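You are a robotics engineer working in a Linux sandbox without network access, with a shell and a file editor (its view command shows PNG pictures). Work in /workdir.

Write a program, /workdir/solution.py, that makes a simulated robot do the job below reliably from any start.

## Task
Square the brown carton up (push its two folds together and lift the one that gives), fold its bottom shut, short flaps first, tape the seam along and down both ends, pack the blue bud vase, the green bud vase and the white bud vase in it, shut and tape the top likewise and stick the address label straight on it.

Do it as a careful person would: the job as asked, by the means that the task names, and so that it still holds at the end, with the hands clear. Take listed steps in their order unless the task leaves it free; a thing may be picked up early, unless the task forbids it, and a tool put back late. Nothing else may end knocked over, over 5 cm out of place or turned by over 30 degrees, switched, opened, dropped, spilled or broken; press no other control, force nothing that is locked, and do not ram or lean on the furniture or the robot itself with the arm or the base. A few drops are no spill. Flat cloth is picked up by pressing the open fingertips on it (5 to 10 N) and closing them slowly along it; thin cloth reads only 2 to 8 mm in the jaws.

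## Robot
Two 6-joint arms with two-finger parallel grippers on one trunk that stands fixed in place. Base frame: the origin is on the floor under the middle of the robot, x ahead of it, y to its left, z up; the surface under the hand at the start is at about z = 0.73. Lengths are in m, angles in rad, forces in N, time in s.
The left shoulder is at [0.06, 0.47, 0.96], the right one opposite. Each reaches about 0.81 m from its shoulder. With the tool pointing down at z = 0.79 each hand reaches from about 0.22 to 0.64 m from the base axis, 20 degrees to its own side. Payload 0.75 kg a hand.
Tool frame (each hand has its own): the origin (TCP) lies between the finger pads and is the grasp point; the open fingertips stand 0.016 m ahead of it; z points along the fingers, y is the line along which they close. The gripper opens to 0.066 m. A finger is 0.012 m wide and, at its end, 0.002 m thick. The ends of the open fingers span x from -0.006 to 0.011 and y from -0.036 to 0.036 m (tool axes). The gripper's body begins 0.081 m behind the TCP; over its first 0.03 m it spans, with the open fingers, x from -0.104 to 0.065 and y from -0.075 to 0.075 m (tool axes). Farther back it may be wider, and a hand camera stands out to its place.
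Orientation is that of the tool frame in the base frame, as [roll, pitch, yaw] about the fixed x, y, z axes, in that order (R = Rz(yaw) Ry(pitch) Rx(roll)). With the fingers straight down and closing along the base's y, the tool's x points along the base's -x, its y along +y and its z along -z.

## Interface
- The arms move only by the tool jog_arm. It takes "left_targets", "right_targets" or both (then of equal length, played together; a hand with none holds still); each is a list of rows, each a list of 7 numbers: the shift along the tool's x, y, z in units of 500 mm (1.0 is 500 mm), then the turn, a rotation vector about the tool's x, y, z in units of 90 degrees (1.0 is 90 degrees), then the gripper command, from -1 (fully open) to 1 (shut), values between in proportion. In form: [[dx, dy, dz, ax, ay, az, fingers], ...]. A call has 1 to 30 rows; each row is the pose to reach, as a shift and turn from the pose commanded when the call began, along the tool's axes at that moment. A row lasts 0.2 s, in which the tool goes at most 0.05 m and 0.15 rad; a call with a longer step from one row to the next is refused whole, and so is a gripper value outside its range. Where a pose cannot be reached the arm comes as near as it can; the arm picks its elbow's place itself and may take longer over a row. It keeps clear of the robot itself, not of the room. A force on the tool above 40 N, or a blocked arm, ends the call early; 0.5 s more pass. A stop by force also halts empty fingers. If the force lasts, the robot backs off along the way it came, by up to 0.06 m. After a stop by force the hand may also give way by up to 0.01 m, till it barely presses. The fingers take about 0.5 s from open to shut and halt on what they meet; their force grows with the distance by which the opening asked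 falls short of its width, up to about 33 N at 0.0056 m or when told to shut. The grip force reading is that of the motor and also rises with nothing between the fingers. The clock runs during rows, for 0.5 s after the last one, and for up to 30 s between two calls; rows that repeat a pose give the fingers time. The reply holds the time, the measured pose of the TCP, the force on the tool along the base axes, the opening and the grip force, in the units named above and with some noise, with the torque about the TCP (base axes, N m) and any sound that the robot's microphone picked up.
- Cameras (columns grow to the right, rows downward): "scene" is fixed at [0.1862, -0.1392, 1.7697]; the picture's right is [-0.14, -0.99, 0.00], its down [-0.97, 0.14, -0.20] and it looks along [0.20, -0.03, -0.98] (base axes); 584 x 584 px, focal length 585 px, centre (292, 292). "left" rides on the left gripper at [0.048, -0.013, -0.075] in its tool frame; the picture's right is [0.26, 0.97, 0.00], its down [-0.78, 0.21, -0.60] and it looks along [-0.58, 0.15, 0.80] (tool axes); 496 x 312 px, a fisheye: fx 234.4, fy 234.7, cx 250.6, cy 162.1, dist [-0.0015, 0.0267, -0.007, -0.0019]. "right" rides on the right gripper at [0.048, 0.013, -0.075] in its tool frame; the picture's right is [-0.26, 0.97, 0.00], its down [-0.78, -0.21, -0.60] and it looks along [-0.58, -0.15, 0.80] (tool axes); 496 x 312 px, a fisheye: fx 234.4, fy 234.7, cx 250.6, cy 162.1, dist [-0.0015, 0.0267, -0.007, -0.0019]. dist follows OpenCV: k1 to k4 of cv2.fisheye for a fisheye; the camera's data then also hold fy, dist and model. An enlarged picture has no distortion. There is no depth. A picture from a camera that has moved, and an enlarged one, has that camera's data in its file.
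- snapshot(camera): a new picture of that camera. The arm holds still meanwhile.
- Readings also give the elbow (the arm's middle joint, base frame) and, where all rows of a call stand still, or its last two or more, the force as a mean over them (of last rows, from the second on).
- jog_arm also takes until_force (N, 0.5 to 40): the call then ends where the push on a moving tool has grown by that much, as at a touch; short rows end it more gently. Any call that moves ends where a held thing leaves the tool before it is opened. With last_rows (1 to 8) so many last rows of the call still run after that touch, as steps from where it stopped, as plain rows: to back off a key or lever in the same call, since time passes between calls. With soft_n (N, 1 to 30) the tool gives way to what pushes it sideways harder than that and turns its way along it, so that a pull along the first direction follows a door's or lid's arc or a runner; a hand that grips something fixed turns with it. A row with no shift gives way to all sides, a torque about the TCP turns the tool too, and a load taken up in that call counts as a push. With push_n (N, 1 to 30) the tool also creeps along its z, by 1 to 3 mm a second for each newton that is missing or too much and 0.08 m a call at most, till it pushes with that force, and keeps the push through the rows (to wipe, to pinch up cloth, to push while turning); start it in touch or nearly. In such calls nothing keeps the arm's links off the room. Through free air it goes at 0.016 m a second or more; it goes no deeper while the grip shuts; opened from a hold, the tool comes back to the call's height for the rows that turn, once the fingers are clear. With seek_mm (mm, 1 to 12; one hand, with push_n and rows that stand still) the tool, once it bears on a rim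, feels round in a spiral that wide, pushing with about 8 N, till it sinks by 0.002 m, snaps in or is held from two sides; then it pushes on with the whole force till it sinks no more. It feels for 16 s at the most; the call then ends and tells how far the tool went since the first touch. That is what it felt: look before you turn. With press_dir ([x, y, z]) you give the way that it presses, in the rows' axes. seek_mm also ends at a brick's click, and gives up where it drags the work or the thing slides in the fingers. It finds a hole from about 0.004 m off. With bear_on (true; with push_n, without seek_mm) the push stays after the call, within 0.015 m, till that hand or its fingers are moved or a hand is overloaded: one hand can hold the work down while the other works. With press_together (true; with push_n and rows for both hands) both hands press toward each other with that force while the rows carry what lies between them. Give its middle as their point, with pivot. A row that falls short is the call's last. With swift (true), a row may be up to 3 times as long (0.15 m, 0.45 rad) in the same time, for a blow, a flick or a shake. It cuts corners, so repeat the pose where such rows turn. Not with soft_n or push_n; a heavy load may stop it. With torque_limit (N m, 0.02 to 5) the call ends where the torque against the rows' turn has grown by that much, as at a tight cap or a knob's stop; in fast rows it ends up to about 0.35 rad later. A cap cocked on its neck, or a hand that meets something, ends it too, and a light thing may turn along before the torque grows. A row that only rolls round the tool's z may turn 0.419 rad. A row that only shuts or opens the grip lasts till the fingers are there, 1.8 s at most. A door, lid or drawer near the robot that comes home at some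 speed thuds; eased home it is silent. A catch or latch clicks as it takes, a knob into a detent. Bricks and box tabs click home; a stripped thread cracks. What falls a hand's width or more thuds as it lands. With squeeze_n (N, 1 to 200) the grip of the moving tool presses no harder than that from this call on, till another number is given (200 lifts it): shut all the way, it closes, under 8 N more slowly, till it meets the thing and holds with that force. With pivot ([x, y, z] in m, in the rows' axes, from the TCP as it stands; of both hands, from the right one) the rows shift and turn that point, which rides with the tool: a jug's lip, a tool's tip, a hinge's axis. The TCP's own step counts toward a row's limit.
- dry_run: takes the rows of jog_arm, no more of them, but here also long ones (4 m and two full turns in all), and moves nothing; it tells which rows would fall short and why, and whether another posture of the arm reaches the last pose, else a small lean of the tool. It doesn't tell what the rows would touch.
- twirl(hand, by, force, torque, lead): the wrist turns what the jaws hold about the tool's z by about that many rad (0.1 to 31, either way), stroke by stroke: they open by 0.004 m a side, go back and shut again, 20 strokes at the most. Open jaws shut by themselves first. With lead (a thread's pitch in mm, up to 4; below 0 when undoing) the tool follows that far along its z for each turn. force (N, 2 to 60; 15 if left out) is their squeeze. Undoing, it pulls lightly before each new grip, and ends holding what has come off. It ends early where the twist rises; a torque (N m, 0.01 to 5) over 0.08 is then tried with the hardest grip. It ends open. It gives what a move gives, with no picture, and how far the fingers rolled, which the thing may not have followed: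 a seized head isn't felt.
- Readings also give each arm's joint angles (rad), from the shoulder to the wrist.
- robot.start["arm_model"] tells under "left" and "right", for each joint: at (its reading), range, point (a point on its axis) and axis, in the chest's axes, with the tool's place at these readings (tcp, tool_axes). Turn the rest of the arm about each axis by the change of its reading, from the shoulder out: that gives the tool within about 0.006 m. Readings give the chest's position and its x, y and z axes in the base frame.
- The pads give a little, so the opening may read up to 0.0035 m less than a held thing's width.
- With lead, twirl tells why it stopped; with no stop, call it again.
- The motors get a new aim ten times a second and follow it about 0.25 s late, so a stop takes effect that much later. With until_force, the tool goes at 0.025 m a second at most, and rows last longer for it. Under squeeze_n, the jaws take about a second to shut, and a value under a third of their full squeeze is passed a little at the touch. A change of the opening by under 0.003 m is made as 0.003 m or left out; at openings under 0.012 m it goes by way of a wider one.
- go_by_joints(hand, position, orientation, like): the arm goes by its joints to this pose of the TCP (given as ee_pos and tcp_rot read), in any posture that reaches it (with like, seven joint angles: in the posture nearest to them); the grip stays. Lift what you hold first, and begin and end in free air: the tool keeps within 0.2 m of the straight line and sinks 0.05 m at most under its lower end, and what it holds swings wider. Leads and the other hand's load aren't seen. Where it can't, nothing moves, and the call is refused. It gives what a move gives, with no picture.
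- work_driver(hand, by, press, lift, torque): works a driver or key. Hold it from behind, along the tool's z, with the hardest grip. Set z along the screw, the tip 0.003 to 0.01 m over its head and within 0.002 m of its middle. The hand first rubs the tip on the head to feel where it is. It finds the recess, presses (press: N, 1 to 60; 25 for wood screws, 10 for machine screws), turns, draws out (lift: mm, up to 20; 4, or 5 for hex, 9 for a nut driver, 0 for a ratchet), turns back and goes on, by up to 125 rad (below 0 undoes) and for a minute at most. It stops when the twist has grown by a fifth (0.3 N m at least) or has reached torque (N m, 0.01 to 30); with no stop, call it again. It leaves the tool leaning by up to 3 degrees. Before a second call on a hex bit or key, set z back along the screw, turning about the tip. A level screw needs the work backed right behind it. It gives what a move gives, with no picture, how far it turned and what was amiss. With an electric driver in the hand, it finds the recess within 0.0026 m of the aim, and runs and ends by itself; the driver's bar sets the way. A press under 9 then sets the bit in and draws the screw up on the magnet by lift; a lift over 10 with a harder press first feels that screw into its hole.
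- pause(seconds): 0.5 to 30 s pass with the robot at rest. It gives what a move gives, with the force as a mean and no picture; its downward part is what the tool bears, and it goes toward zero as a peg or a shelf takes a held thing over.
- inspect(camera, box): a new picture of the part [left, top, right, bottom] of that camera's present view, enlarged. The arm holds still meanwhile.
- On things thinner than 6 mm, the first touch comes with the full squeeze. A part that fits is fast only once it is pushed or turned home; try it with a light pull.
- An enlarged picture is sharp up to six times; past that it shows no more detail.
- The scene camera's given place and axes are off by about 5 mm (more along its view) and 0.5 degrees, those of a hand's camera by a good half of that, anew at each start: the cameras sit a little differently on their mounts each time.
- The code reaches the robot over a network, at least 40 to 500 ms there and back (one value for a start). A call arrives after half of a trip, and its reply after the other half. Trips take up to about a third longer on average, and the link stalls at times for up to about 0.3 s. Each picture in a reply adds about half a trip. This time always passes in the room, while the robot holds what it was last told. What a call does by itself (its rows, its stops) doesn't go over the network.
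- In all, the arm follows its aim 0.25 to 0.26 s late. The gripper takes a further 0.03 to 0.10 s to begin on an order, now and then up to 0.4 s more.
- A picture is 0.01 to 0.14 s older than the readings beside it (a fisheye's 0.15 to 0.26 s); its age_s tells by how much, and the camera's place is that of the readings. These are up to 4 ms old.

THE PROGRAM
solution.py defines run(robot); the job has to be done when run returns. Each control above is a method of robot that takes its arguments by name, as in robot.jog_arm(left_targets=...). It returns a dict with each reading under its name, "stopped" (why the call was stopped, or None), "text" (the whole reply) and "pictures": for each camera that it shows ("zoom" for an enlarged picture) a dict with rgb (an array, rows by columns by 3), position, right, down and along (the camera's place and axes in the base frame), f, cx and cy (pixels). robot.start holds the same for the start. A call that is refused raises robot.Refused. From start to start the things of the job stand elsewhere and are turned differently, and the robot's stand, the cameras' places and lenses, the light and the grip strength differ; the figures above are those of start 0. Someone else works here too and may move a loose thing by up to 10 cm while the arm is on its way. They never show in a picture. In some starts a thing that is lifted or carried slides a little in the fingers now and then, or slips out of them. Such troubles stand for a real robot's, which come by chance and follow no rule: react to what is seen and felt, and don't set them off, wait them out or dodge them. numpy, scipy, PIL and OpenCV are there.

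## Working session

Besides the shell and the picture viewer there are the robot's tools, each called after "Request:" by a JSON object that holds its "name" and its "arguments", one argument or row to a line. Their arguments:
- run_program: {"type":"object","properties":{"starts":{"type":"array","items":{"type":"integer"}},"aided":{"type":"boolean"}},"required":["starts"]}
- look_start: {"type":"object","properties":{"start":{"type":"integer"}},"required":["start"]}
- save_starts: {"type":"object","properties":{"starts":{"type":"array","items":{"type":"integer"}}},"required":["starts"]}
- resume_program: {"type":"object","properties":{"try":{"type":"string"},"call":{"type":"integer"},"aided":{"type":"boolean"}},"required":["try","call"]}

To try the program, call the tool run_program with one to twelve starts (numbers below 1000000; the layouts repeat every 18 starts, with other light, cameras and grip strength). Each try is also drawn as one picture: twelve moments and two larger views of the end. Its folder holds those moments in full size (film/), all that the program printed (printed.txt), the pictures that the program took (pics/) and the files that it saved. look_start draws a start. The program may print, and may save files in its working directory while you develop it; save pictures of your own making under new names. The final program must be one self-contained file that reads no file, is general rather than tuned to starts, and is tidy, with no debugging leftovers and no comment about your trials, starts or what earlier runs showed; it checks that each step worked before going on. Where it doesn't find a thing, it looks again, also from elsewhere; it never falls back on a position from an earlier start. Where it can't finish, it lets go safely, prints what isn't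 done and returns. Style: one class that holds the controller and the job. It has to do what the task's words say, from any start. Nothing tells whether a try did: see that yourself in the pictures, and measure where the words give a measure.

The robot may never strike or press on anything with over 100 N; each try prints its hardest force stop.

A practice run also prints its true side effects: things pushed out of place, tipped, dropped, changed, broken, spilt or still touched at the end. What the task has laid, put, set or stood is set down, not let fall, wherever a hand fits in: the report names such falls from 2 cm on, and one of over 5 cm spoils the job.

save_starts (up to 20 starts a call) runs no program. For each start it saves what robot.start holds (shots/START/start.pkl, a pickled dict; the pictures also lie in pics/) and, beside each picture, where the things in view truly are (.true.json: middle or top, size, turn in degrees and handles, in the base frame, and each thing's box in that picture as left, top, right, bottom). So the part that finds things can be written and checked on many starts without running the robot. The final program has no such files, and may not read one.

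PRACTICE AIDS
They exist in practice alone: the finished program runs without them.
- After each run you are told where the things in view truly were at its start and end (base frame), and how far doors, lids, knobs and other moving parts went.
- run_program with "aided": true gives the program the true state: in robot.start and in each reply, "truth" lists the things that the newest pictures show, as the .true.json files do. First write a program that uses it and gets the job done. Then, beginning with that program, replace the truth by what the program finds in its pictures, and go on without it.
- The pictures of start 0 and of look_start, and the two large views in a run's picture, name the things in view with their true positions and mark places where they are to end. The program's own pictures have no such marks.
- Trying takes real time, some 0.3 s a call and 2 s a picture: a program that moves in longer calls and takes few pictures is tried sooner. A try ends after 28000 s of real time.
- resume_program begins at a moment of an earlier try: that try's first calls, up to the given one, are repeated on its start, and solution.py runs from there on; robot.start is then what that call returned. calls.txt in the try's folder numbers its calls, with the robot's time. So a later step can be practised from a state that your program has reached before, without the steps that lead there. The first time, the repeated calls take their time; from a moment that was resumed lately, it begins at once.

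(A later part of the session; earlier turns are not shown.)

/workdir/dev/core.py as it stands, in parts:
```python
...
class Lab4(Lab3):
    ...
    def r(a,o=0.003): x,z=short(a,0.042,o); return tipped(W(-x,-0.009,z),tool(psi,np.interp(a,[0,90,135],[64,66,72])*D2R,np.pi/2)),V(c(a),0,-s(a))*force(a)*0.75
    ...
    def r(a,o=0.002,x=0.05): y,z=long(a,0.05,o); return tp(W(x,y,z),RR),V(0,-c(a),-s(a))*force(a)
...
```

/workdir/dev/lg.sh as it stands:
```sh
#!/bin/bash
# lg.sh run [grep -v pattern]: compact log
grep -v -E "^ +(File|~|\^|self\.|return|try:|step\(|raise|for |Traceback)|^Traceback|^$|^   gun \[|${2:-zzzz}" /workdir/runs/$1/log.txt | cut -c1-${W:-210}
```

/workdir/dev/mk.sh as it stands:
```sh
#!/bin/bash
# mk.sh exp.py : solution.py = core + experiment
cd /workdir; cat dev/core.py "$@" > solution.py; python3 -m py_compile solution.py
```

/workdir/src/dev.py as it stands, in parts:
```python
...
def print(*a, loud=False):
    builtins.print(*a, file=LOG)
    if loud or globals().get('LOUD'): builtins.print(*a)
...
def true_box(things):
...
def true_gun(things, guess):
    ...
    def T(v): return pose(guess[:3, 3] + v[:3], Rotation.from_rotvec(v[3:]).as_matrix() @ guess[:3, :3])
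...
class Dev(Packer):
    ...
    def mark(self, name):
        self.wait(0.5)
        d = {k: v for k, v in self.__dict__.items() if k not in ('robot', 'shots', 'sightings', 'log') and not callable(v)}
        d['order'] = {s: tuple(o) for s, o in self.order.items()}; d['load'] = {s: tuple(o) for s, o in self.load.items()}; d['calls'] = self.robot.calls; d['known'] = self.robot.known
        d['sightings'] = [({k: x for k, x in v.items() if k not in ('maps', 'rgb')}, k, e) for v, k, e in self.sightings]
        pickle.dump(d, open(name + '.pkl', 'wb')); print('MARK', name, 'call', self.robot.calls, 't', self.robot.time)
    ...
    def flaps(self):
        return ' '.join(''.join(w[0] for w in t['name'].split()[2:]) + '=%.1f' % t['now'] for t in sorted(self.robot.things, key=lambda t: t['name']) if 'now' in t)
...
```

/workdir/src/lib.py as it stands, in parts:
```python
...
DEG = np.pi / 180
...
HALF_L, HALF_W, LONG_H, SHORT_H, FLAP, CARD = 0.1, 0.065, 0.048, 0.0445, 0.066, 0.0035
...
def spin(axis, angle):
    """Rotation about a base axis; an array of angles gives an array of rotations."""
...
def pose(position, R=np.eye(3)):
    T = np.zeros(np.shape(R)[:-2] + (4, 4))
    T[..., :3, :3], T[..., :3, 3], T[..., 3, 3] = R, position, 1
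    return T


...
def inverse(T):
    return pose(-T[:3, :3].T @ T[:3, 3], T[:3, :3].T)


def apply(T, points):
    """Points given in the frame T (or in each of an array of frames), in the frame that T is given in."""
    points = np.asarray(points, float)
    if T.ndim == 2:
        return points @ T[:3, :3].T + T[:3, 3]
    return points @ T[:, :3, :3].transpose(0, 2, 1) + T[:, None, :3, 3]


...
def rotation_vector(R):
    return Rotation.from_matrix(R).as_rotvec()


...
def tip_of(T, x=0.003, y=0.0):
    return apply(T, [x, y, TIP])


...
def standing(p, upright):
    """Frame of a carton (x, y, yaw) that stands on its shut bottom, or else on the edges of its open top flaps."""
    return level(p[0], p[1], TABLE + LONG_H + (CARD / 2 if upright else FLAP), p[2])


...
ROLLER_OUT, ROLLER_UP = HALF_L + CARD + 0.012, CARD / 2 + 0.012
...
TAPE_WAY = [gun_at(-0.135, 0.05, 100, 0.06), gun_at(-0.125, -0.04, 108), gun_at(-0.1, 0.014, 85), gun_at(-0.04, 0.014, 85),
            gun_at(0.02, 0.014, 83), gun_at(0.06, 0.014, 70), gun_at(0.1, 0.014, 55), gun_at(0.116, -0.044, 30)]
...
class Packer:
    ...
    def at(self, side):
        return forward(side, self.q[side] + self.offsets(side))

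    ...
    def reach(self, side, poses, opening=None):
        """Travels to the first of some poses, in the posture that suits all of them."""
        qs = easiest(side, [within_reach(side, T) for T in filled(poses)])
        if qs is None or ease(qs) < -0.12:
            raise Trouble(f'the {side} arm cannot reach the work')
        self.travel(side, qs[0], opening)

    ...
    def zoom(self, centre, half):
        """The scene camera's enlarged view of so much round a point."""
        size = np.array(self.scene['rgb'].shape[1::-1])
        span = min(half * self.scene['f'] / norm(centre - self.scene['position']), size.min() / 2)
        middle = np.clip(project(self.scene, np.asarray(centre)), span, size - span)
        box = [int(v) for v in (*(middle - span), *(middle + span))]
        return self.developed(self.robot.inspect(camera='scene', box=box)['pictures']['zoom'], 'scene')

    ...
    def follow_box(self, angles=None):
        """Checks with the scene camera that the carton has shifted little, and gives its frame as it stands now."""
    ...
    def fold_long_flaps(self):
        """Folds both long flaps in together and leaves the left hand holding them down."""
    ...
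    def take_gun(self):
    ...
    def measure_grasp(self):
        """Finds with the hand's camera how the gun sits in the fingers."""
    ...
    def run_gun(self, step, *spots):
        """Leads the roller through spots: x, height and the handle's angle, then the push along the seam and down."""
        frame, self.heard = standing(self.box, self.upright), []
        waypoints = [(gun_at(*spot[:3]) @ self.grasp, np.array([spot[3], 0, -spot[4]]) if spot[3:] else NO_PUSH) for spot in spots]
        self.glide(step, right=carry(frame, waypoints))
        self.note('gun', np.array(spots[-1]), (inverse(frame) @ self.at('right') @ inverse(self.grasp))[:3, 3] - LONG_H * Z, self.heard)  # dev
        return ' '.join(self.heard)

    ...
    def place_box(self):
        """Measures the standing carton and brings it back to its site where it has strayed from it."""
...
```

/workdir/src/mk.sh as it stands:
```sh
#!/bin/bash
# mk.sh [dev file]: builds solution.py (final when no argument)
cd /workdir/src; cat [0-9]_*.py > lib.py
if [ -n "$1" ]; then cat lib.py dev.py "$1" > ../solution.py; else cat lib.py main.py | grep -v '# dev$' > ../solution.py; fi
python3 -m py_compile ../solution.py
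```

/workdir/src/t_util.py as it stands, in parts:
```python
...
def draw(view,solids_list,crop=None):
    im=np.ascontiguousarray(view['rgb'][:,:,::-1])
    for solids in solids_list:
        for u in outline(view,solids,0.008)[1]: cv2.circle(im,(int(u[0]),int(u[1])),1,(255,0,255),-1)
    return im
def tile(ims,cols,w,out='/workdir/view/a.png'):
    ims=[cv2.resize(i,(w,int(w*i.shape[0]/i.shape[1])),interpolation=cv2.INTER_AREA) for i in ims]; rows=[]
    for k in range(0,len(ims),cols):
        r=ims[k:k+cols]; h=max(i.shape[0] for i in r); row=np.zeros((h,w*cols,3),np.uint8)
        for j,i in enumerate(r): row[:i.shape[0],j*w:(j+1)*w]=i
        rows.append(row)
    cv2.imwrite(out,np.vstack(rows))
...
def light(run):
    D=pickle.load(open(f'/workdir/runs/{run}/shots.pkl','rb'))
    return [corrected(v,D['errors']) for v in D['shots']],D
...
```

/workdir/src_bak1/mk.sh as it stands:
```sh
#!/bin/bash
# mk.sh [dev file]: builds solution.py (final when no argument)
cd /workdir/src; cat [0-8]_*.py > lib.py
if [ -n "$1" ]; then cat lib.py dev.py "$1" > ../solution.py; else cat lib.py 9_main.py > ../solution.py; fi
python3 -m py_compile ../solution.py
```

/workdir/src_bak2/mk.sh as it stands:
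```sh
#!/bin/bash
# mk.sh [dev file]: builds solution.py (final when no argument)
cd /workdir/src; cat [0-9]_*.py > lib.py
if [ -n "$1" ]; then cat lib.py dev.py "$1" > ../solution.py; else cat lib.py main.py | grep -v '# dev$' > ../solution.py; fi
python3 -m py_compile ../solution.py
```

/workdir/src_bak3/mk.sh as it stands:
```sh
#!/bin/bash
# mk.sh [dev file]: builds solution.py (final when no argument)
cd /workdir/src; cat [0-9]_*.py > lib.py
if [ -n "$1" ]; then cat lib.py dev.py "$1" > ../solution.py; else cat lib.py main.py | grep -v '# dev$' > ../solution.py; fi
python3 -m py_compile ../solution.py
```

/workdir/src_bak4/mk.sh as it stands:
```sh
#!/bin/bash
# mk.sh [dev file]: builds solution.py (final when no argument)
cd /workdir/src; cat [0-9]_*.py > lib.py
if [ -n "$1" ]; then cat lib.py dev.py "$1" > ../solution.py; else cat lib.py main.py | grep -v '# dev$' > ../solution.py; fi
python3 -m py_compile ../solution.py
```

View /workdir/runs/104_start4007/film.png

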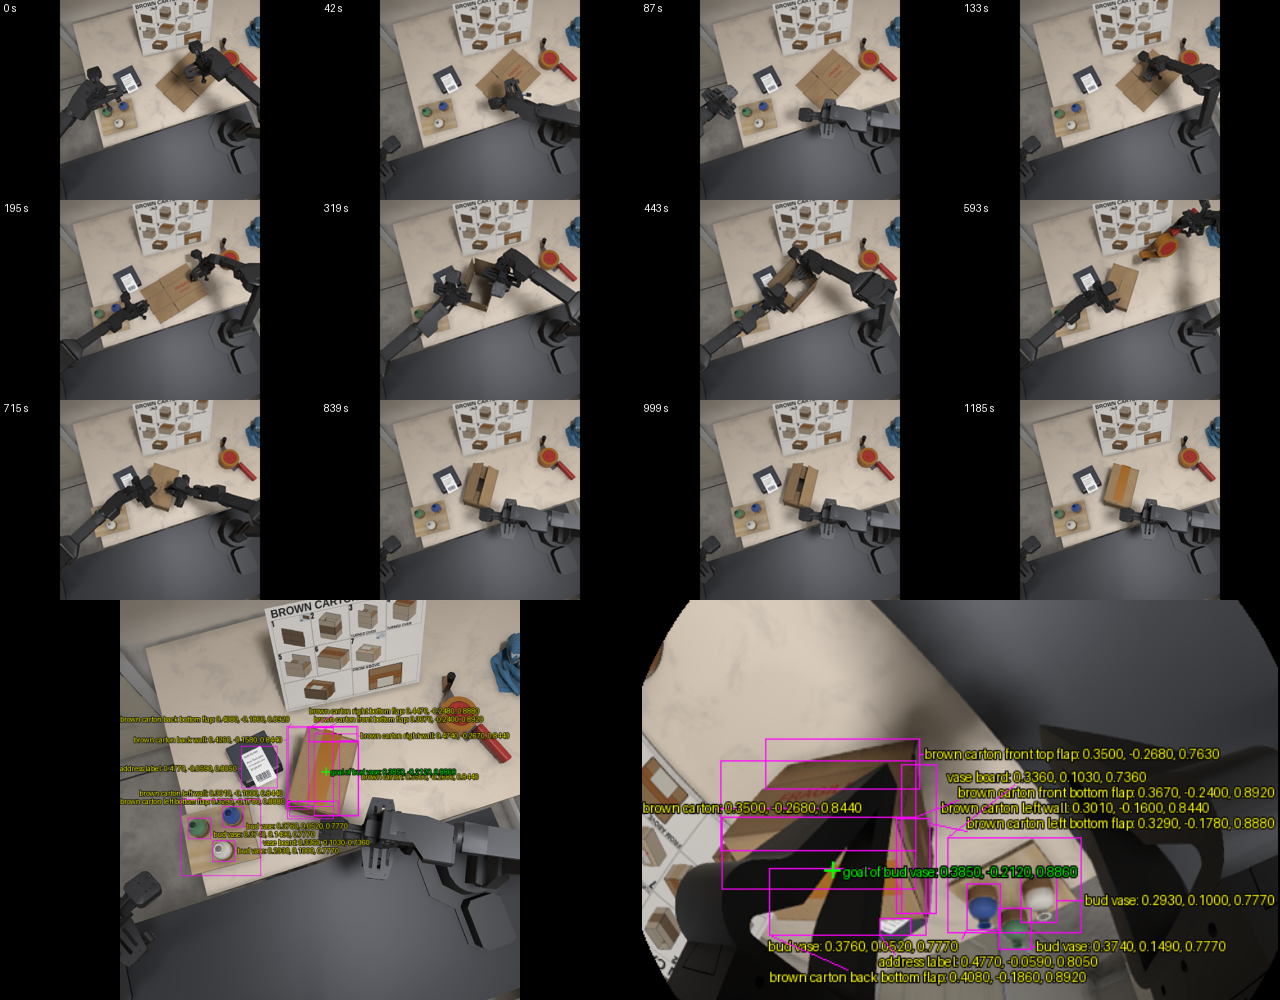

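```bash
cd /workdir; W=170 dev/lg.sh 104_start4007 | awk '/STEP 5/{f=1} f' | sed -n 22,130p | grep -v "long l\|two l\|gun q\|things\|handle\|Trouble"
```

```text
  laid l [ 0.351 -0.16   1.02 ] e[1 1 7] F[  7 -13   0] r [ 0.391 -0.711  0.743] e[ 4 -4  6] F[-7  5 15]
   watch [0.0, 0.0, 0.0, 0.46, 0.23]
   box [ 0.37  -0.194] [145.439  87.764  88.248  52.244  88.294  54.656] [0.36, 0.45, 0.47, 0.69, 0.55] 0.6902286902286903
   still [0.078 0.164] [-0.292 -0.077  0.    -1.999  0.103 -1.425] 0.8362573099415205
   box [ 0.386 -0.215] [146.324  86.921  88.257  53.196  88.284  54.073] [0.3, 0.42, 0.44, 0.71, 0.55] 0.7067209775967414
   still [-0.265  0.217] [-0.412  0.17   0.    -2.169 -0.054 -2.287] 0.7128205128205128
  held l [ 0.349 -0.193  0.898] e[-6  4  1] F[  6 -13  13] r [ 0.331 -0.258  0.967] e[-1  0  0] F[ 6  4 -3]
   gun near [2.964 3.115 1.112] 1.0 56
   slip [5.987 0.145 1.738] [-0.086 -8.89  -0.039] 1.0
   still [-0.224 -1.368] [ 0.15  -2.289  0.     0.    -0.119  0.   ] 0.8571428571428571
   slip [0.024 0.766 0.24 ] [-0.02   0.67   0.041] 0.9512195121951219
   l [ 0.347 -0.191  0.898] e[-7  5  1] F[-1  0 12] r [ 0.556 -0.3    1.022] e[-9 12 -3] F[23 -1 -3]
 [766] trouble:  
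  laid l [ 0.352 -0.164  1.02 ] e[3 2 7] F[ 3 -7 -2] r [ 0.396 -0.71   0.744] e[ 2 -3  7] F[-11  10  19]
   watch [0.0, 0.0, 0.0, 0.0, 0.27]
   box [ 0.369 -0.199] [146.892  86.972  88.112  53.26   87.967  53.095] [0.41, 0.49, 0.5, 0.75, 0.58] 0.7536842105263157
   still [0.477 0.03 ] [-0.376 -0.203  0.    -0.531  0.105 -0.567] 0.8068181818181818
   box [ 0.387 -0.214] [146.985  87.128  88.212  53.439  89.728  53.048] [0.38, 0.46, 0.49, 0.75, 0.61] 0.7567567567567568
   still [-0.334  0.338] [-0.408 -0.051  0.    -2.956 -0.109 -1.514] 0.7474747474747475
  held l [ 0.349 -0.191  0.896] e[-6  5  0] F[  9 -16  15] r [ 0.333 -0.259  0.967] e[0 0 0] F[ 7  6 -4]
   gun near [3.368 2.701 0.966] 1.0 61
   slip [ 6.912 -0.059  1.139] [-0.111 -8.886 -0.016] 0.9761904761904762
   still [-0.762 -0.919] [ 0.012 -2.138  0.     0.     0.     0.   ] 0.8487394957983193
   slip [-0.925  0.672  0.721] [-0.031  0.707  0.077] 0.9024390243902439
   l [ 0.348 -0.191  0.897] e[-8  5  1] F[ 0 -1 14] r [ 0.558 -0.299  1.021] e[-8 10 -3] F[22  0 -4]
 [917] trouble:  
  laid l [ 0.352 -0.166  1.022] e[2 1 9] F[ 3 -6 -1] r [ 0.404 -0.706  0.741] e[ 1 -1  4] F[-6  6 16]
   watch [0.0, 0.0, 0.0, 0.0, 0.14]
   box [ 0.374 -0.203] [146.707  87.029  88.004  53.467  88.935  53.378] [0.21, 0.47, 0.48, 0.75, 0.59] 0.7478813559322034
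   still [0.035 0.085] [-0.479 -0.147  0.    -3.508 -0.71  -1.197] 0.8208092485549133
   box [ 0.387 -0.214] [147.958  87.062  88.467  53.657  89.571  53.561] [0.36, 0.48, 0.49, 0.75, 0.59] 0.7516629711751663
   still [-0.414  0.224] [-0.453  0.06   0.    -3.125 -1.068 -1.92 ] 0.7272727272727273
  held l [ 0.349 -0.192  0.896] e[-5  5  0] F[  7 -14  12] r [ 0.334 -0.26   0.967] e[ 0 -1  0] F[ 5  4 -5]
   gun near [3.511 2.366 0.899] 1.0 61
   slip [6.666 0.179 2.173] [-0.079 -8.514 -0.025] 0.975
   still [-0.459 -0.425] [ 0.075 -2.218  0.     0.    -0.232  0.   ] 0.8210526315789474
   slip [-2.354  0.208  3.082] [-0.125 -2.122  0.118] 0.9302325581395349
   slip [0.811 0.539 0.441] [ 0.126 -0.128 -0.135] 0.9302325581395349
   slip [ 0.214 -0.348  0.601] [-0.069 -0.025  0.078] 0.9534883720930233
  aside l [ 0.389 -0.154  0.898] e[0 1 0] F[ 6 -9 18] r [ 0.416 -0.213  1.085] e[-4  2  0] F[ 9  4 -2]
   slip [ 0.094 -0.059 -0.066] [ 0.115 -0.375 -0.159] 1.0
  in l [ 0.37  -0.177  0.898] e[-5  0  1] F[-1  2 20] r [ 0.194 -0.071  1.049] e[0 1 2] F[ 3 -9 -5]
   >> 738 ['heard: snap, rip']
   >> 739 ['heard: snap']
  ended l [ 0.368 -0.177  0.898] e[-7  0  1] F[ 0  0 20] r [ 0.149 -0.044  1.082] e[ 1 -1  3] F[  1   1 -12]
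   slip [ 4.999 -0.126  4.211] [-0.223 -5.564  0.357] 0.6
  laid l [ 0.441 -0.072  0.981] e[0 2 4] F[ 6 -6 -2] r [ 0.396 -0.709  0.745] e[ 2 -4  7] F[-9  9 17]
    leg left .................########### (4mm + 2mm each)
    leg left ...............#.########### (4mm + 2mm each)
    leg left .#..............############ (4mm + 2mm each)
   l [0.166 0.245 0.985] e[0 0 0] F[  4 -11   0] r [ 0.167 -0.256  0.987] e[-1 -3  1] F[3 6 0]
 [1184] trouble:  
 [1185] after:  
Not done: shutting and taping the bottom, turning the carton over, spreading the top flaps, packing the blue vase, packing the green vase, packing the white vase, folding
end 1185.3 calls 770 real 641 step 5
```

```bash
cd /workdir/src; cat > t31.py <<'E'
from t_util import *
import sys
V,D=light(sys.argv[1]); a,b=int(sys.argv[2]),int(sys.argv[3])
cams=sys.argv[6] if len(sys.argv)>6 else 'lrsz'
W=[v for v in V if a<=v['call']<=b and v['camera'][0] in cams]; print([(v['call'],v['camera'][0]) for v in W])
tile([draw(v,[]) for v in W],int(sys.argv[4]) if len(sys.argv)>4 else 4,int(sys.argv[5]) if len(sys.argv)>5 else 400)
E
python3 t31.py 104_start4007 690 767 4 400
```

```text
[(691, 'r'), (692, 's'), (696, 'r'), (703, 'r'), (713, 'r'), (726, 'r'), (743, 'r'), (755, 's'), (759, 'l'), (762, 'l'), (765, 'l'), (767, 's')]
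```

View /workdir/view/a.png

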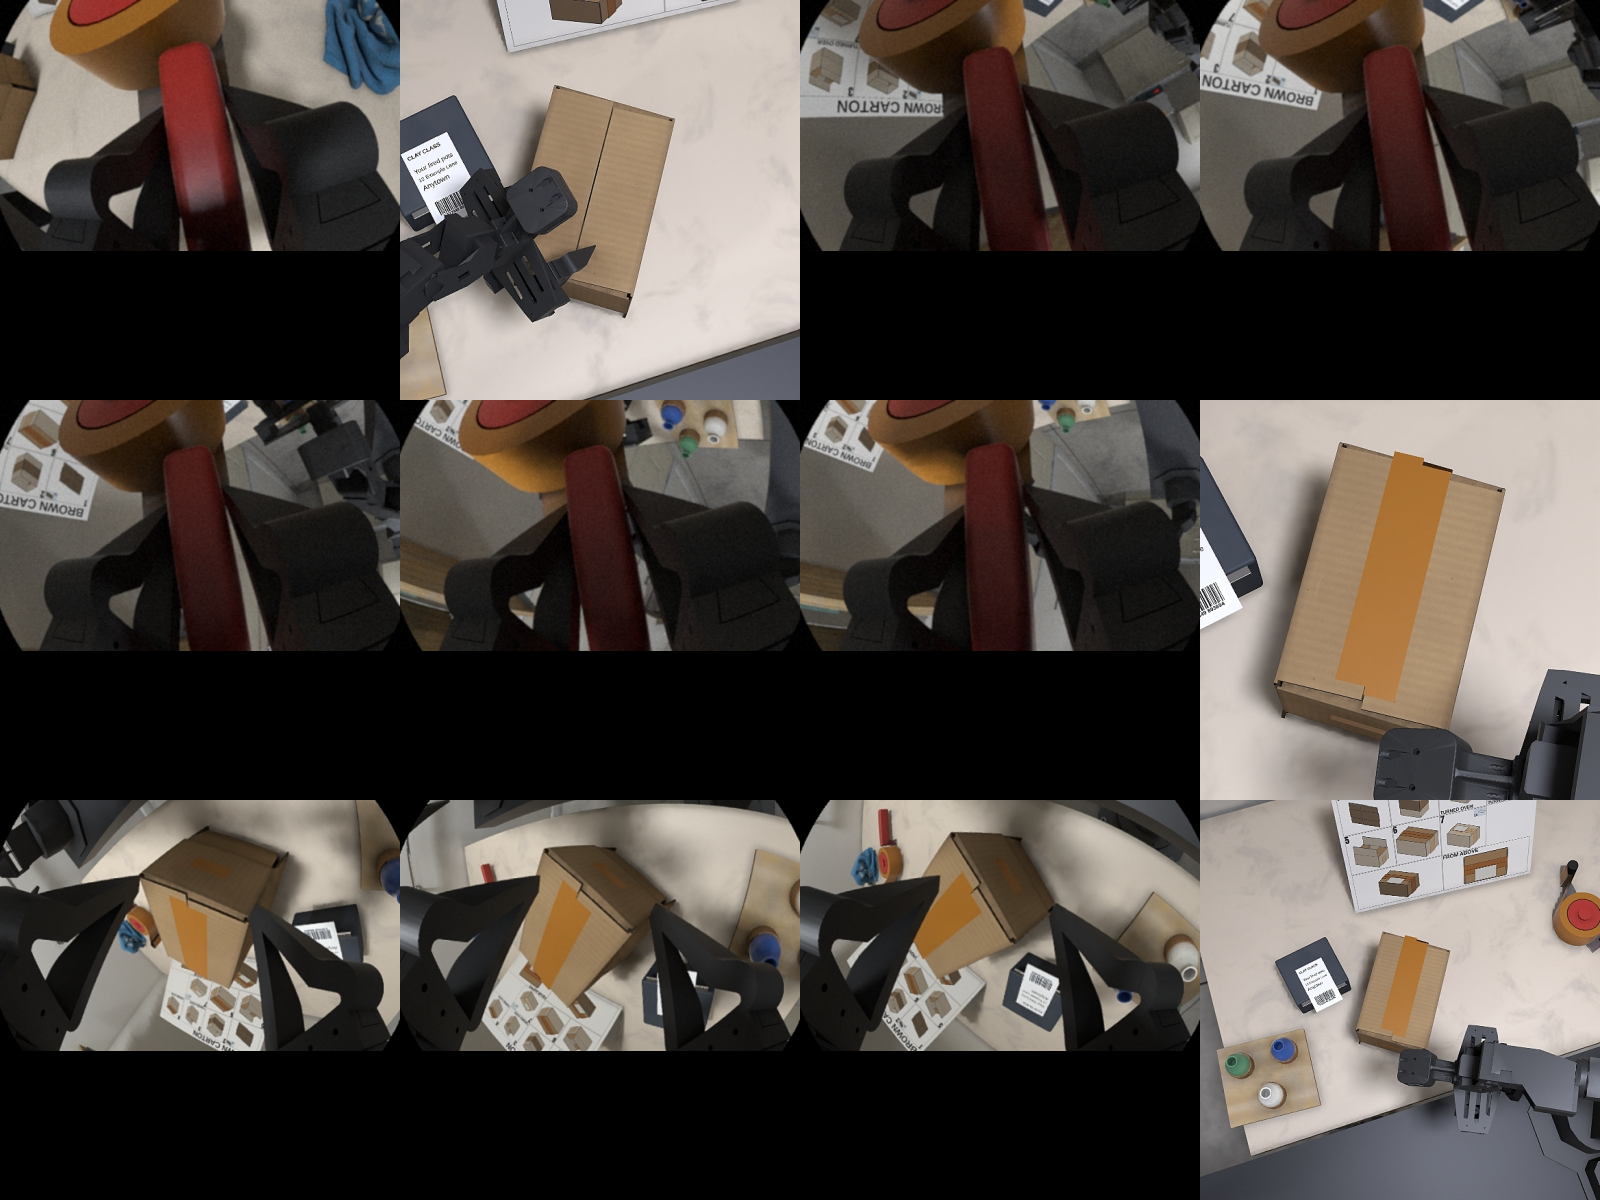

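```bash
cd /workdir; grep -E "^   gun \[" runs/104_start4007/log.txt | tail -32 | cut -c1-120; echo; grep -E "^   gun \[" runs/104_start4008/log.txt | head -32 | cut -c1-120
```

```text
   gun [ -0.13   -0.037 108.   ] [-0.132  0.    -0.036] []
   gun [ -0.116  -0.04  108.      6.      3.   ] [-0.111  0.001 -0.041] ['heard: rip']
   gun [ -0.116  -0.008 108.      6.      3.   ] [-0.111 -0.    -0.01 ] []
   gun [ -0.124  -0.008 108.   ] [-0.124  0.002 -0.01 ] []
   gun [-0.09   0.017 85.   ] [-0.092 -0.004  0.019] []
   gun [-0.09   0.013 85.     0.     6.   ] [-0.09  -0.002  0.012] ['heard: rip']
   gun [-0.09   0.012 85.     2.     3.   ] [-0.089 -0.002  0.012] []
   gun [-0.05   0.012 85.     0.     6.   ] [-0.049  0.001  0.012] []
   gun [-0.05   0.012 85.     2.     3.   ] [-0.047  0.     0.012] []
   gun [-0.05   0.012 85.    -0.175  8.   ] [-0.048  0.     0.011] ['heard: rip']
   gun [-0.05   0.012 85.     2.     3.   ] [-0.048  0.     0.012] []
   gun [-0.01   0.012 85.     0.     6.   ] [-0.009  0.     0.011] ['heard: rip']
   gun [-0.01   0.012 85.     2.     3.   ] [-0.008  0.     0.012] []
   gun [ 0.022  0.012 82.     0.     6.   ] [ 0.024 -0.     0.012] []
   gun [ 0.022  0.012 82.     2.     3.   ] [0.024 0.001 0.011] []
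   gun [ 0.022  0.012 82.    -0.281  8.   ] [0.024 0.001 0.011] ['heard: rip']
   gun [ 0.022  0.012 82.     2.     3.   ] [0.025 0.001 0.011] []
   gun [ 0.054  0.012 70.     0.     6.   ] [0.053 0.002 0.011] ['heard: rip']
   gun [ 0.054  0.012 70.     2.     3.   ] [0.053 0.004 0.011] []
   gun [ 0.083  0.012 59.     0.     6.   ] [0.08  0.002 0.012] ['heard: rip']
   gun [ 0.083  0.012 59.     2.     3.   ] [0.082 0.001 0.012] []
   gun [ 0.123  0.014 40.   ] [ 0.121 -0.     0.017] []
   gun [ 0.123 -0.01  32.   ] [ 0.121 -0.001 -0.006] []
   gun [ 0.123 -0.01  32.   ] [ 0.12  -0.001 -0.006] []
   gun [ 0.123 -0.01  32.   ] [ 0.121 -0.001 -0.007] []
   gun [ 0.123 -0.021 31.   ] [ 0.121 -0.001 -0.016] []
   gun [ 0.123 -0.021 31.   ] [ 0.12  -0.    -0.017] []
   gun [ 0.123 -0.021 31.   ] [ 0.12  -0.001 -0.018] []
   gun [ 0.123 -0.032 30.   ] [ 0.12  -0.001 -0.027] []
   gun [ 0.123 -0.032 30.   ] [ 0.121 -0.001 -0.028] []
   gun [ 0.123 -0.032 30.   ] [ 0.12   0.    -0.028] ['heard: snap, rip']
   gun [ 0.19   0.036 45.   ] [ 0.187 -0.002  0.041] ['heard: snap']

   gun [ -0.13   -0.037 108.   ] [-0.128 -0.    -0.034] []
   gun [ -0.116  -0.04  108.      6.      3.   ] [-0.113  0.003 -0.044] ['heard: rip']
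   gun [ -0.116  -0.008 108.      6.      3.   ] [-0.112  0.001 -0.013] []
   gun [ -0.124  -0.008 108.   ] [-0.124  0.    -0.007] ['heard: rip']
   gun [-0.09   0.017 85.   ] [-0.092 -0.001  0.016] []
   gun [-0.09   0.013 85.     0.     6.   ] [-0.088  0.002  0.011] ['heard: rip']
   gun [-0.09   0.012 85.     2.     3.   ] [-0.087  0.001  0.011] []
   gun [-0.05   0.012 85.     0.     6.   ] [-0.047  0.003  0.011] ['heard: rip']
   gun [-0.05   0.011 85.     2.     3.   ] [-0.045  0.001  0.011] []
   gun [-0.01   0.011 85.     0.     6.   ] [-0.009  0.002  0.011] ['heard: rip']
   gun [-0.01   0.011 85.     2.     3.   ] [-0.007  0.001  0.012] []
   gun [ 0.022  0.011 82.     0.     6.   ] [0.024 0.001 0.011] ['heard: rip']
   gun [ 0.022  0.012 82.     2.     3.   ] [0.025 0.002 0.01 ] []
   gun [ 0.054  0.012 70.     0.     6.   ] [0.052 0.002 0.011] ['heard: rip']
   gun [ 0.054  0.011 70.     2.     3.   ] [0.053 0.002 0.01 ] []
   gun [ 0.083  0.011 59.     0.     6.   ] [ 0.08  -0.     0.012] ['heard: rip']
   gun [ 0.083  0.012 59.     2.     3.   ] [0.085 0.    0.012] []
   gun [ 0.123  0.014 40.   ] [ 0.122 -0.002  0.018] []
   gun [ 0.123 -0.01  32.   ] [ 0.122 -0.001 -0.006] ['heard: rip']
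   gun [ 0.123 -0.021 31.   ] [ 0.121 -0.001 -0.017] []
   gun [ 0.123 -0.021 31.   ] [ 0.121 -0.001 -0.017] []
   gun [ 0.123 -0.021 31.   ] [ 0.121 -0.001 -0.017] []
   gun [ 0.123 -0.032 30.   ] [ 0.12  -0.    -0.027] []
   gun [ 0.123 -0.032 30.   ] [ 0.121 -0.001 -0.028] ['heard: rip']
   gun [ 0.19   0.036 45.   ] [ 0.188 -0.     0.039] ['heard: snap']
   gun [ -0.13   -0.037 108.   ] [-0.132 -0.004 -0.035] []
   gun [ -0.116  -0.04  108.      6.      3.   ] [-0.116  0.    -0.045] ['heard: rip']
   gun [ -0.116  -0.008 108.      6.      3.   ] [-0.116 -0.001 -0.012] ['heard: rip']
   gun [ -0.124  -0.008 108.   ] [-0.121  0.    -0.008] []
   gun [-0.09   0.017 85.   ] [-0.095 -0.002  0.017] []
   gun [-0.09   0.013 85.     0.     6.   ] [-0.088 -0.001  0.011] ['heard: rip']
   gun [-0.09   0.012 85.     2.     3.   ] [-0.089 -0.003  0.012] []
```

```bash
cd /workdir/src; cat 6_control.py
```

```text
# ---------------------------------------------------------------- controller and job

class Trouble(Exception):
    """A step did not go as planned."""


# What an arm was last told: the joint readings aimed at, the way each joint last ran, the push and the pose sent for it.
Order = namedtuple('Order', 'aim sense push sent')
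COLOURS = ('blue', 'green', 'white')
# The angles that the short and the long flaps may have: open, sprung back or shut.
FLAP_STATES = ((0, 0), (55, 0), (86, 0), (88, 55), (90, 90))
BOARD_SLIDE = 0.041
NO_PUSH = np.zeros(3)
# What a hand holds: its name, mass, centre of weight and outer points, and the hand's pose in that thing's frame.
Load = namedtuple('Load', 'name mass centre points grasp')
NO_LOAD = Load(None, 0.0, np.zeros(3), np.zeros((0, 3)), np.eye(4))


class Packer:
    def __init__(self, robot):
        self.robot = robot
        self.q, self.opening, self.heard = {}, {}, []
        self.read(robot.start)
        self.errors = np.zeros(len(ERROR_SPREAD))
        self.order = {side: Order(q, np.zeros(6), NO_PUSH, forward(side, q)) for side, q in self.q.items()}
        self.leads = {side: np.zeros((2, 6)) for side in SIDES}
        self.grip = {side: WIDE for side in SIDES}
        self.load = {side: NO_LOAD for side in SIDES}
        self.whites = {camera: [] for camera in ERRORS}
        self.scene = None
        self.blocks = {'robot': BODY, 'easel': [EASEL], 'unknown': [(pose([0.42, -0.2, TABLE]), np.array([0.2, 0.6, 0.1]))]}
        self.sightings, self.places, self.vases = [], [], {}
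        self.tube = self.box = self.board = self.board_home = self.label = self.gun = self.edge = self.site = None
        self.watched = self.peeling = None
        self.lifted = self.upright = self.stands = self.retrying = False

    # ------------------------------------------------------------ moving

    def read(self, reply):
        for side in SIDES:
            self.q[side] = np.delete(np.array(reply[side + '_joint angles'], float), 2)
            self.opening[side] = reply[side + '_opening']
        self.heard += re.findall(r'heard:.*', reply['text'])
        return reply

    def offsets(self, side):
        return self.errors[ERRORS[side]][:6]

    def at(self, side):
        return forward(side, self.q[side] + self.offsets(side))

    def goal(self, side):
        return forward(side, self.order[side].aim + self.offsets(side))

    def next_order(self, side, last, aim, push):
        """The order that brings the soft joints to an aim, against their friction, the weights and a push."""
        sense = np.clip(last.sense + (aim - last.aim) / 0.002, -1, 1)
        sag, bend = (give(side, aim, force, self.load[side][1:3]) for force in (NO_PUSH, push))
        friction = sense * (JOINT_FRICTION + LOAD_FRICTION * np.abs(sag))
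        lead = (self.leads[side][0] * (1 - sense) + self.leads[side][1] * (1 + sense)) / 2
        return Order(aim, sense, push, forward(side, np.clip(aim + bend + friction + lead, JOINT_LOW + 0.01, JOINT_HIGH - 0.01)))

    def learn(self, side, run):
        """Corrects the leads of the joints that have just run through free air."""
        miss = np.clip(self.order[side].aim - self.q[side], -0.008, 0.008)
        self.leads[side] += 0.6 * miss * np.array([run < -0.005, run > 0.005])

    def send_by_joints(self, side, order):
        reply = self.read(self.robot.go_by_joints(
            hand=side, position=order.sent[:3, 3].tolist(), like=np.insert(order.aim, 2, 0).tolist(),
            orientation=Rotation.from_matrix(order.sent[:3, :3]).as_euler('xyz').tolist()))
        self.order[side] = order
        return reply

    def play(self, orders, grips=(), **options):
        """Plays equally long lists of orders as rows. After a stop both arms take up their orders again, once."""
        done, stops, count = 0, 0, len(next(iter(orders.values())))
        before = dict(self.grip)
        self.grip.update(grips)
        openings = {side: np.linspace(before[side], self.grip[side], count + 1)[1:] for side in orders}
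        while done < count:
            rows = {}
            for side in orders:
                steps = [inverse(self.order[side].sent) @ order.sent for order in orders[side][done:done + 30]]
                rows[side + '_targets'] = [[*(D[:3, 3] / 0.5).tolist(), *(rotation_vector(D[:3, :3]) / (90 * DEG)).tolist(),
                                            1 - 2 * float(opening) / WIDE] for D, opening in zip(steps, openings[side][done:])]
            reply = self.read(self.robot.jog_arm(**rows, **options))
            short = re.search(r'out of reach.*?row (\d+)', reply['text'])
            row = short or re.search(r'in row (\d+)', reply['text'])
            played = max(int(row.group(1)) - 3 if row else 0, 0) if short or reply['stopped'] else 30
            done = min(done + played, count)
            if played:
                self.order.update({side: orders[side][done - 1] for side in orders})
            if short or reply['stopped']:
                stops += 1
                for side in SIDES:
                    self.send_by_joints(side, self.order[side])
            if short:
                self.blocks['robot'] = [(T, half + 0.006) for T, half in self.blocks['robot']]
                raise Trouble('an arm fell short of a pose')
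            if stops > 1:
                raise Trouble('an arm was stopped: ' + str(reply['stopped']))

    def glide(self, step=0.03, grips=(), free=False, **paths):
        """Moves the hands in step along straight lines through poses, each alone or paired with a force to push with."""
        paths = {side: path if isinstance(path, list) else [path] for side, path in paths.items()}
        poses, pushes = {side: [self.goal(side)] for side in paths}, {side: [self.order[side].push] for side in paths}
        for k in range(max(map(len, paths.values()))):
            ends = {side: split(path[min(k, len(path) - 1)]) for side, path in paths.items()}
            count = 1 + int(max(max(*np.divide(apart(poses[side][-1], T), (step, 0.1)), norm(push - pushes[side][-1]) / 5)
                                for side, (T, push) in ends.items()))
            for side, (T, push) in ends.items():
                poses[side] += between(poses[side][-1], T, count)
                pushes[side] += list(np.linspace(pushes[side][-1], push, count + 1)[1:])
        orders = {}
        for side in paths:
            qs = follow(side, self.order[side].aim + self.offsets(side), [within_reach(side, T) for T in poses[side][1:]])
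            if qs is None or np.any(qs - self.offsets(side) < JOINT_LOW - 0.1) or np.any(qs - self.offsets(side) > JOINT_HIGH + 0.1):
                raise Trouble(f'the {side} arm cannot reach a pose')
            orders[side] = [self.order[side]]
            for q, push in zip(qs, pushes[side][1:]):
                orders[side].append(self.next_order(side, orders[side][-1], q - self.offsets(side), push))
        self.play(self.in_short_rows(orders), grips)
        for side in paths if free else ():
            self.learn(side, orders[side][-1].aim - orders[side][max(-4, -len(orders[side]))].aim)

    @staticmethod
    def in_short_rows(orders):
        """The orders after the first, with more between them wherever a row would be too long."""
        rows = {side: [] for side in orders}
        for k in range(1, len(next(iter(orders.values())))):
            steps = [(*apart(way[k - 1].sent, way[k].sent), np.abs(way[k].aim - way[k - 1].aim).max()) for way in orders.values()]
            count = 1 + int(np.divide(steps, (0.048, 0.145, 0.16)).max())
            for side, way in orders.items():
                rows[side] += [way[k]._replace(sent=T) for T in between(way[k - 1].sent, way[k].sent, count)]
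        return rows

    def settle(self, step=0.03, grips=(), **paths):
        """Glides through free air and learns from where the joints come to rest."""
        self.glide(step, grips, True, **paths)

    def fingers(self, side, opening, squeeze=200):
        self.grip[side] = opening
        self.play({side: [self.order[side]] * 2}, squeeze_n=squeeze)

    def hold(self, side, name, mass, centre, points, grasp):
        """Notes that a hand holds a thing, whose centre of weight and outer points are given in its own frame."""
        self.load[side] = Load(name, mass, apply(inverse(grasp), centre), apply(inverse(grasp), points), grasp)
        self.blocks.pop(name, None)

    def let_go(self, side, opening):
        self.load[side] = NO_LOAD
        self.glide(**{side: self.goal(side)})
        self.fingers(side, opening)

    def wait(self, seconds):
        self.read(self.robot.pause(seconds=seconds))

    def obstacles(self, without=()):
        return [block for name, blocks in self.blocks.items() if name not in without for block in blocks]

    def clearances(self, side, qs):
        """Distance of an arm from each obstacle and from the other arm (rows), for postures (columns)."""
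        points = np.vstack([hand_points(side, self.grip[side]), self.load[side].points])
        both = [qs if each == side else self.order[each].aim[None] + self.offsets(each) for each in SIDES]
        return np.vstack([room(side, qs, self.obstacles() + [TABLE_BLOCK], points), arm_gap(*both) + 0.01])

    def route(self, side, start, end):
        """Postures to pass on the way to the end, so that the arm comes no nearer to anything than it must."""
        needed = np.minimum(self.clearances(side, np.array([start, end])).min(axis=1), 0.025)

        def slack(stations):
            qs = np.vstack([np.linspace(a, b, 3 + int(np.abs(b - a).max() / 0.06)) for a, b in zip([start] + stations, stations)])
            return (self.clearances(side, qs).min(axis=1) - needed).min()

        def lifted(q, angle):
            return [np.maximum(q - angle * np.eye(6)[1], JOINT_LOW + 0.1)] if angle else []

        lifts = sorted(itertools.product((0, 0.15, 0.35, 0.6), repeat=2), key=sum)
        best = (-np.inf, None)
        for middle, (first, last) in itertools.product(([], [PARK[side]]), lifts):
            stations = lifted(start, first) + middle + lifted(end, last) + [end]
            best = max(best, (slack(stations), stations), key=lambda pair: pair[0])
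            if best[0] > -0.002:
                break
        if best[0] < -0.015:
            raise Trouble(f'the {side} arm finds no free way')
        return best[1]

    def trace(self, side, q):
        """Glides gently to a posture along the way that the joints take."""
        start = self.order[side].aim + self.offsets(side)
        self.settle(0.04, **{side: list(forward(side, np.linspace(start, q, 2 + int(np.abs(q - start).max() / 0.09))[1:]))})

    def swing(self, side, q, halvings=3):
        """Goes straight by the joints to a posture, in shorter stretches where it is far or the robot refuses."""
        last, reply = self.order[side], None
        if np.abs(q - last.aim).max() < 2.6:
            with suppress(self.robot.Refused):
                reply = self.send_by_joints(side, self.next_order(side, last, q - self.offsets(side), NO_PUSH))
        if reply is None and halvings:
            for stop in ((last.aim + self.offsets(side) + q) / 2, q):
                self.swing(side, stop, halvings - 1)
        elif reply is None:
            self.trace(side, q)
        elif reply['stopped']:
            for each in SIDES:
                self.send_by_joints(each, last if each == side else self.order[each])
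            raise Trouble(f'the {side} arm was stopped on its way')
        else:
            self.learn(side, self.order[side].aim - last.aim)

    def ferry(self, side, q):
        """Carries a load to a posture. Rows are gentler, but only the joints' way leads through a straight wrist."""
        bends = self.order[side].aim[4], q[4]
        if np.prod(bends) > 0 and np.abs(bends).min() > 0.1:
            self.trace(side, q)
        if np.abs(self.q[side] + self.offsets(side) - q).max() > 0.15:
            self.swing(side, q)

    def travel(self, side, q, opening=None):
        if opening is not None and opening != self.grip[side]:
            self.fingers(side, opening)
        for station in self.route(side, self.order[side].aim + self.offsets(side), q):
            (self.ferry if self.load[side].mass else self.swing)(side, station)

    def reach(self, side, poses, opening=None):
        """Travels to the first of some poses, in the posture that suits all of them."""
        qs = easiest(side, [within_reach(side, T) for T in filled(poses)])
        if qs is None or ease(qs) < -0.12:
            raise Trouble(f'the {side} arm cannot reach the work')
        self.travel(side, qs[0], opening)

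    def park(self, *sides):
        for side in sides or SIDES:
            self.travel(side, PARK[side] + self.offsets(side))

    # ------------------------------------------------------------ looking

    def developed(self, picture, camera):
        """A picture as a view, with its camera as it was given."""
        view = dict(picture, camera=camera, q=self.q.get(camera))
        view.update({name: np.array(picture[name], float) for name in ('position', 'right', 'down', 'along')})
        whites = self.whites[camera]
        white = table_colour(view) if len(whites) < (1 if camera == 'scene' else 5) else None
        whites += [] if white is None else [white]
        view['maps'] = tint_maps(view['rgb'], np.median(whites, axis=0) if whites else np.ones(3))
        return view

    def snapshot(self, camera):
        if camera != 'scene':
            self.wait(0.5)
        return self.developed(self.robot.snapshot(camera=camera)['pictures'][camera], camera)

    def zoom(self, centre, half):
        """The scene camera's enlarged view of so much round a point."""
        size = np.array(self.scene['rgb'].shape[1::-1])
        span = min(half * self.scene['f'] / norm(centre - self.scene['position']), size.min() / 2)
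        middle = np.clip(project(self.scene, np.asarray(centre)), span, size - span)
        box = [int(v) for v in (*(middle - span), *(middle + span))]
        return self.developed(self.robot.inspect(camera='scene', box=box)['pictures']['zoom'], 'scene')

    def true(self, *views):
        return [corrected(view, self.errors) for view in views]

    def tour(self, side, target, distance, count, pitches=(40, 55, 70, 85), facing=Z, cone=66):
        """Yields a hand's views of a point, from the nearest good posture on through postures far from each other."""
        qs = viewpoints(side, np.asarray(target), distance, pitches)
        if len(qs):
            sights = unit(apply(forward(side, qs), MOUNT[side][None])[:, 0] - target)
            qs = qs[(self.clearances(side, qs).min(axis=0) > 0.035) & (sights @ facing > np.cos(cone * DEG))]
        weights = np.array([2, 2, 2, 1, 1.5, 0.6])
        gaps = norm((qs - self.q[side]) * weights) if len(qs) else []
        for k in range(min(count, len(qs))):
            q = qs[np.argmax(gaps) if k else np.argmin(gaps)]
            gaps = np.minimum(gaps if k else np.inf, norm((qs - q) * weights))
            self.travel(side, q, None if self.load[side].name else WIDE)
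            yield self.snapshot(side)
```

```bash
cd /workdir/src; sed -n 196,292p 5_moves.py; grep -n -A14 "^def tool\|^def at_tip\|^def tipped\|^def order_for\|^def command" 1_base.py 5_moves.py | head -70; grep "MARK" ../runs/104_start4007/log.txt
```

```text
# Flaps, tape and turning over; all in the frame of the standing carton. A waypoint is a pose and a push.

NEAR, FRONT, FAR, BACK = range(4)
STRADDLE, TWO_TIPS, CLAMP = 0.034, 0.05, 7
WORK_SITE = np.array([0.4, -0.19, 147 * DEG])


def on_flap(flap, degrees, radius, gap):
    """A spot over a flap's outer face, and the push there that bends the flap so far."""
    out, c, s = toward(flap * np.pi / 2), np.cos(degrees * DEG), np.sin(degrees * DEG)
    half, height, width = (HALF_W, LONG_H, 1) if flap % 2 else (HALF_L, SHORT_H, 0.45)
    face, moment = out * c + Z * s, width * np.interp(degrees, [-30, 0, 25, 90, 135], [-0.22, 0, 0.21, 0.35, 0.45])
    spot = out * (half + CARD / 2) + Z * height + (Z * c - out * s) * radius + face * (CARD / 2 + gap)
    return spot, -face * moment / radius


def spreading(side, degrees):
    """A half open hand astride a long flap, its inner finger on the flap."""
    flap, R = (BACK, tool(np.pi, 45)) if side == 'left' else (FRONT, tool(0, 70))
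    spot, push = on_flap(flap, degrees, 0.047, -CARD)
    return tip_at(spot + 0.03 * X, R, y=-STRADDLE / 2), push * (degrees < 0)


def folding_short(side, degrees, gap=0.0):
    flap, R = (NEAR, tool(np.pi, 40)) if side == 'left' else (FAR, tool(0, np.interp(degrees, [0, 90], [62, 85]), 90))
    spot, push = on_flap(flap, degrees, 0.045, gap + 0.0025)
    return tip_at(spot, R), push


def tucking(flap, x, depth, force=0, opening=0.052):
    """The right hand upright astride an end wall, its inner fingertip on the short flap so far from the middle."""
    return tip_at(toward(flap * np.pi / 2) * (x + opening / 2) + [0, -0.002, SHORT_H - depth], tool(0, 90, 90)), -Z * force


def folding_long(side, degrees, gap=0.0):
    flap, R = (BACK, tool(135 * DEG, 40)) if side == 'left' else (FRONT, tool(-90 * DEG, 33))
    spot, push = on_flap(flap, degrees, 0.05, gap + 0.003)
    return tip_at(spot + 0.02 * X, R), push


def holding_down(opening, roll, force, gap=0.0):
    """The left hand with one fingertip on the shut back flap; opened and rolled level, the other is on the front flap."""
    return tip_at([0.02, -0.017, LONG_H + CARD / 2 + gap], tool(135 * DEG, 40, roll), 0.007, opening / 2), -Z * force


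def holding_aside(y, gap=0.0, down=0, along=0):
    """The left hand with both fingertips on the back flap, lying low so that the tape gun can pass."""
    return tip_at([0.03, y, LONG_H + CARD / 2 + gap], tool(120 * DEG, 30), 0.007), along * X - down * Z


def clamping(side, y, z, gap=0.0, force=0):
    """A shut hand on an end wall."""
    R = tool(-192 * DEG, 48) if side == 'left' else tool(-28 * DEG, 48)
    return tip_at([-SIGN[side] * (HALF_L + CARD + gap), y, z], R, -0.001), SIGN[side] * force * X


def laid(site):
    """The place of a carton that has been laid on its back wall from a site."""
    return np.array([*apply(standing(site, False), -0.032 * Y)[:2], site[2] - np.pi, np.pi / 2])


def towing_way(box, site, upright, flap, roll, skew):
    """A hand's poses to pinch an upright long flap, to draw the carton by it to a site, and away."""
    hinge = toward(flap * np.pi / 2) * (HALF_W + CARD / 2) + LONG_H * Z
    hand = pinching(hinge, flap * np.pi / 2, 90 - box[4 + flap] / DEG, roll, skew)
    way = [standing(place, upright) @ hand for place in np.linspace(box[:3], site, 6)]
    return [raised(way[0], 0.06), *way, raised(way[-1], 0.06)]


GUN_GRASP, GUN_OPENING = pose([-0.185, 0.0335, -0.009], tool(0, 51, 180)), 0.053
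GUN_POINTS = np.vstack([drum(GUN_HUB, (0.055, -0.028), (0.055, 0.028))[::2], grid((0.012, -0.03), (-0.012, 0.03), (-0.028, 0.028)),
                        grid((-0.2, -0.25, -0.3), (0.022, 0.045), (-0.015, 0.015))])


ROLLER_OUT, ROLLER_UP = HALF_L + CARD + 0.012, CARD / 2 + 0.012


def gun_at(x, height, degrees, y=0.0):
    """The upright gun, its roller so high above the long hinges and its handle so far above the way ahead."""
    nose = -np.cos(degrees * DEG) * X - np.sin(degrees * DEG) * Z
    return pose([x, y, LONG_H + height], np.column_stack([nose, np.cross(Y, nose), Y]))


TAPE_WAY = [gun_at(-0.135, 0.05, 100, 0.06), gun_at(-0.125, -0.04, 108), gun_at(-0.1, 0.014, 85), gun_at(-0.04, 0.014, 85),
            gun_at(0.02, 0.014, 83), gun_at(0.06, 0.014, 70), gun_at(0.1, 0.014, 55), gun_at(0.116, -0.044, 30)]
CARTON_ROOM = np.vstack([grid(np.linspace(-0.105, 0.105, 7), (-half, half), [height - LONG_H])
                         for half, height in ((0.07, 0.004), (0.08, 0.04), (0.1, 0.075))])
WORK_POSES = {'left': [[spreading('left', 18), spreading('left', -28)],
                       [folding_short('left', 0, 0.03), folding_short('left', 95)],
                       [folding_long('left', -10, 0.02), folding_long('left', 90), holding_down(TWO_TIPS, 0, 0), holding_aside(-0.028)],
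                       [clamping('left', 0, 0.08, 0.03), clamping('left', 0, 0.02, 0.025), clamping('left', 0, 0.02)]],
              'right': [[folding_short('right', 0, 0.03), tucking(FAR, 0.07, -0.05), tucking(NEAR, 0.07, 0.035)],
                        [folding_long('right', -10, 0.02), folding_long('right', 90)],
                        [clamping('right', 0, 0.08, 0.03), clamping('right', 0, 0.02, 0.025), clamping('right', 0, 0.02)]]}
1_base.py:144:def tool(heading, pitch, roll=0.0):
1_base.py-145-    """Orientation of a tool that points toward a heading, pitch degrees below level; at roll 0 its camera is under it."""
1_base.py-146-    return spin(2, heading) @ spin(1, (90 + pitch) * DEG) @ spin(2, roll * DEG)
1_base.py-147-
1_base.py-148-
1_base.py-149-def tip_at(point, R, x=0.003, y=0.0):
1_base.py-150-    """Tool pose that brings the spot (x, y) of the fingers' end to a point."""
1_base.py-151-    return pose(np.asarray(point) - R @ [x, y, TIP], R)
1_base.py-152-
1_base.py-153-
1_base.py-154-def tip_of(T, x=0.003, y=0.0):
1_base.py-155-    return apply(T, [x, y, TIP])
1_base.py-156-
1_base.py-157-
1_base.py-158-# ---------------------------------------------------------------- kinematics
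MARK m0 call 1 t 1.0
MARK m1 call 76 t 92.4
MARK m2 call 168 t 261.3
MARK m3 call 200 t 299.9
MARK m4 call 241 t 350.7
MARK m5 call 323 t 498.3
```

```bash
cd /workdir/src; cp -r /workdir/src /workdir/src_bak5 2>/dev/null; cat > x/w1.py <<'E'
STATE='104_start4007/m5'
def probe(J,tag):
    J.zoom(standing(J.box,J.upright)[:3,3]+0.08*Z,0.3)
    B=true_box(J.robot.things); F=standing(J.box,J.upright)
    G0=J.at('right')@inverse(J.grasp); G=true_gun(J.robot.things,G0)
    Bs=B@pose(0*Z,spin(0,np.pi*(B[2,2]<0))); Bs=Bs@pose(0*Z,spin(2,np.pi*(Bs[:3,0]@F[:3,0]<0)))
    D=inverse(F)@Bs; r=J.robot.last
    print(' ',tag,'box',np.round(D[:3,3]*1000,1),np.round(rotation_vector(D[:3,:3])/DEG,1),'roller true',np.round((apply(inverse(Bs),G[:3,3])-LONG_H*Z)*1000,1),'slip',np.round(rotation_vector((inverse(G0)@G)[:3,:3])/DEG,1),'op %.4f'%J.opening['right'],
      'L',np.round(apply(inverse(F),tip_of(J.at('left')))*1000,1),'FL',np.round(F[:3,:3].T@r['left_force']),'FR',np.round(F[:3,:3].T@r['right_force']),J.flaps()[-0:] if 0 else '')
def experiment(J):
    J.place_box(); J.fold_long_flaps(); J.take_gun()
    frame=J.follow_box()
    J.reach('right',[frame@T@J.grasp for T in TAPE_WAY]); J.measure_grasp()
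    clear,touch=-ROLLER_OUT-0.009,-ROLLER_OUT
    J.run_gun(0.02,(clear-0.015,0,108),(clear-0.005,-0.037,108))
    J.mark('wall'); probe(J,'start'); print(J.flaps())
    for height, force in ((-0.04, 6), (-0.036, 7), (-0.032, 7), (-0.028, 8), (-0.025, 10)):
        J.run_gun(0.005,(clear,height,108)); probe(J,'clear')
        J.run_gun(0.005,(touch,height,108)); probe(J,'touch')
        h=J.run_gun(0.005,(touch,height,108,force,3)); probe(J,'press %d'%force); print(J.flaps())
        if 'rip' in h: break
E
./mk.sh x/w1.py
```

```text
(no output)
```

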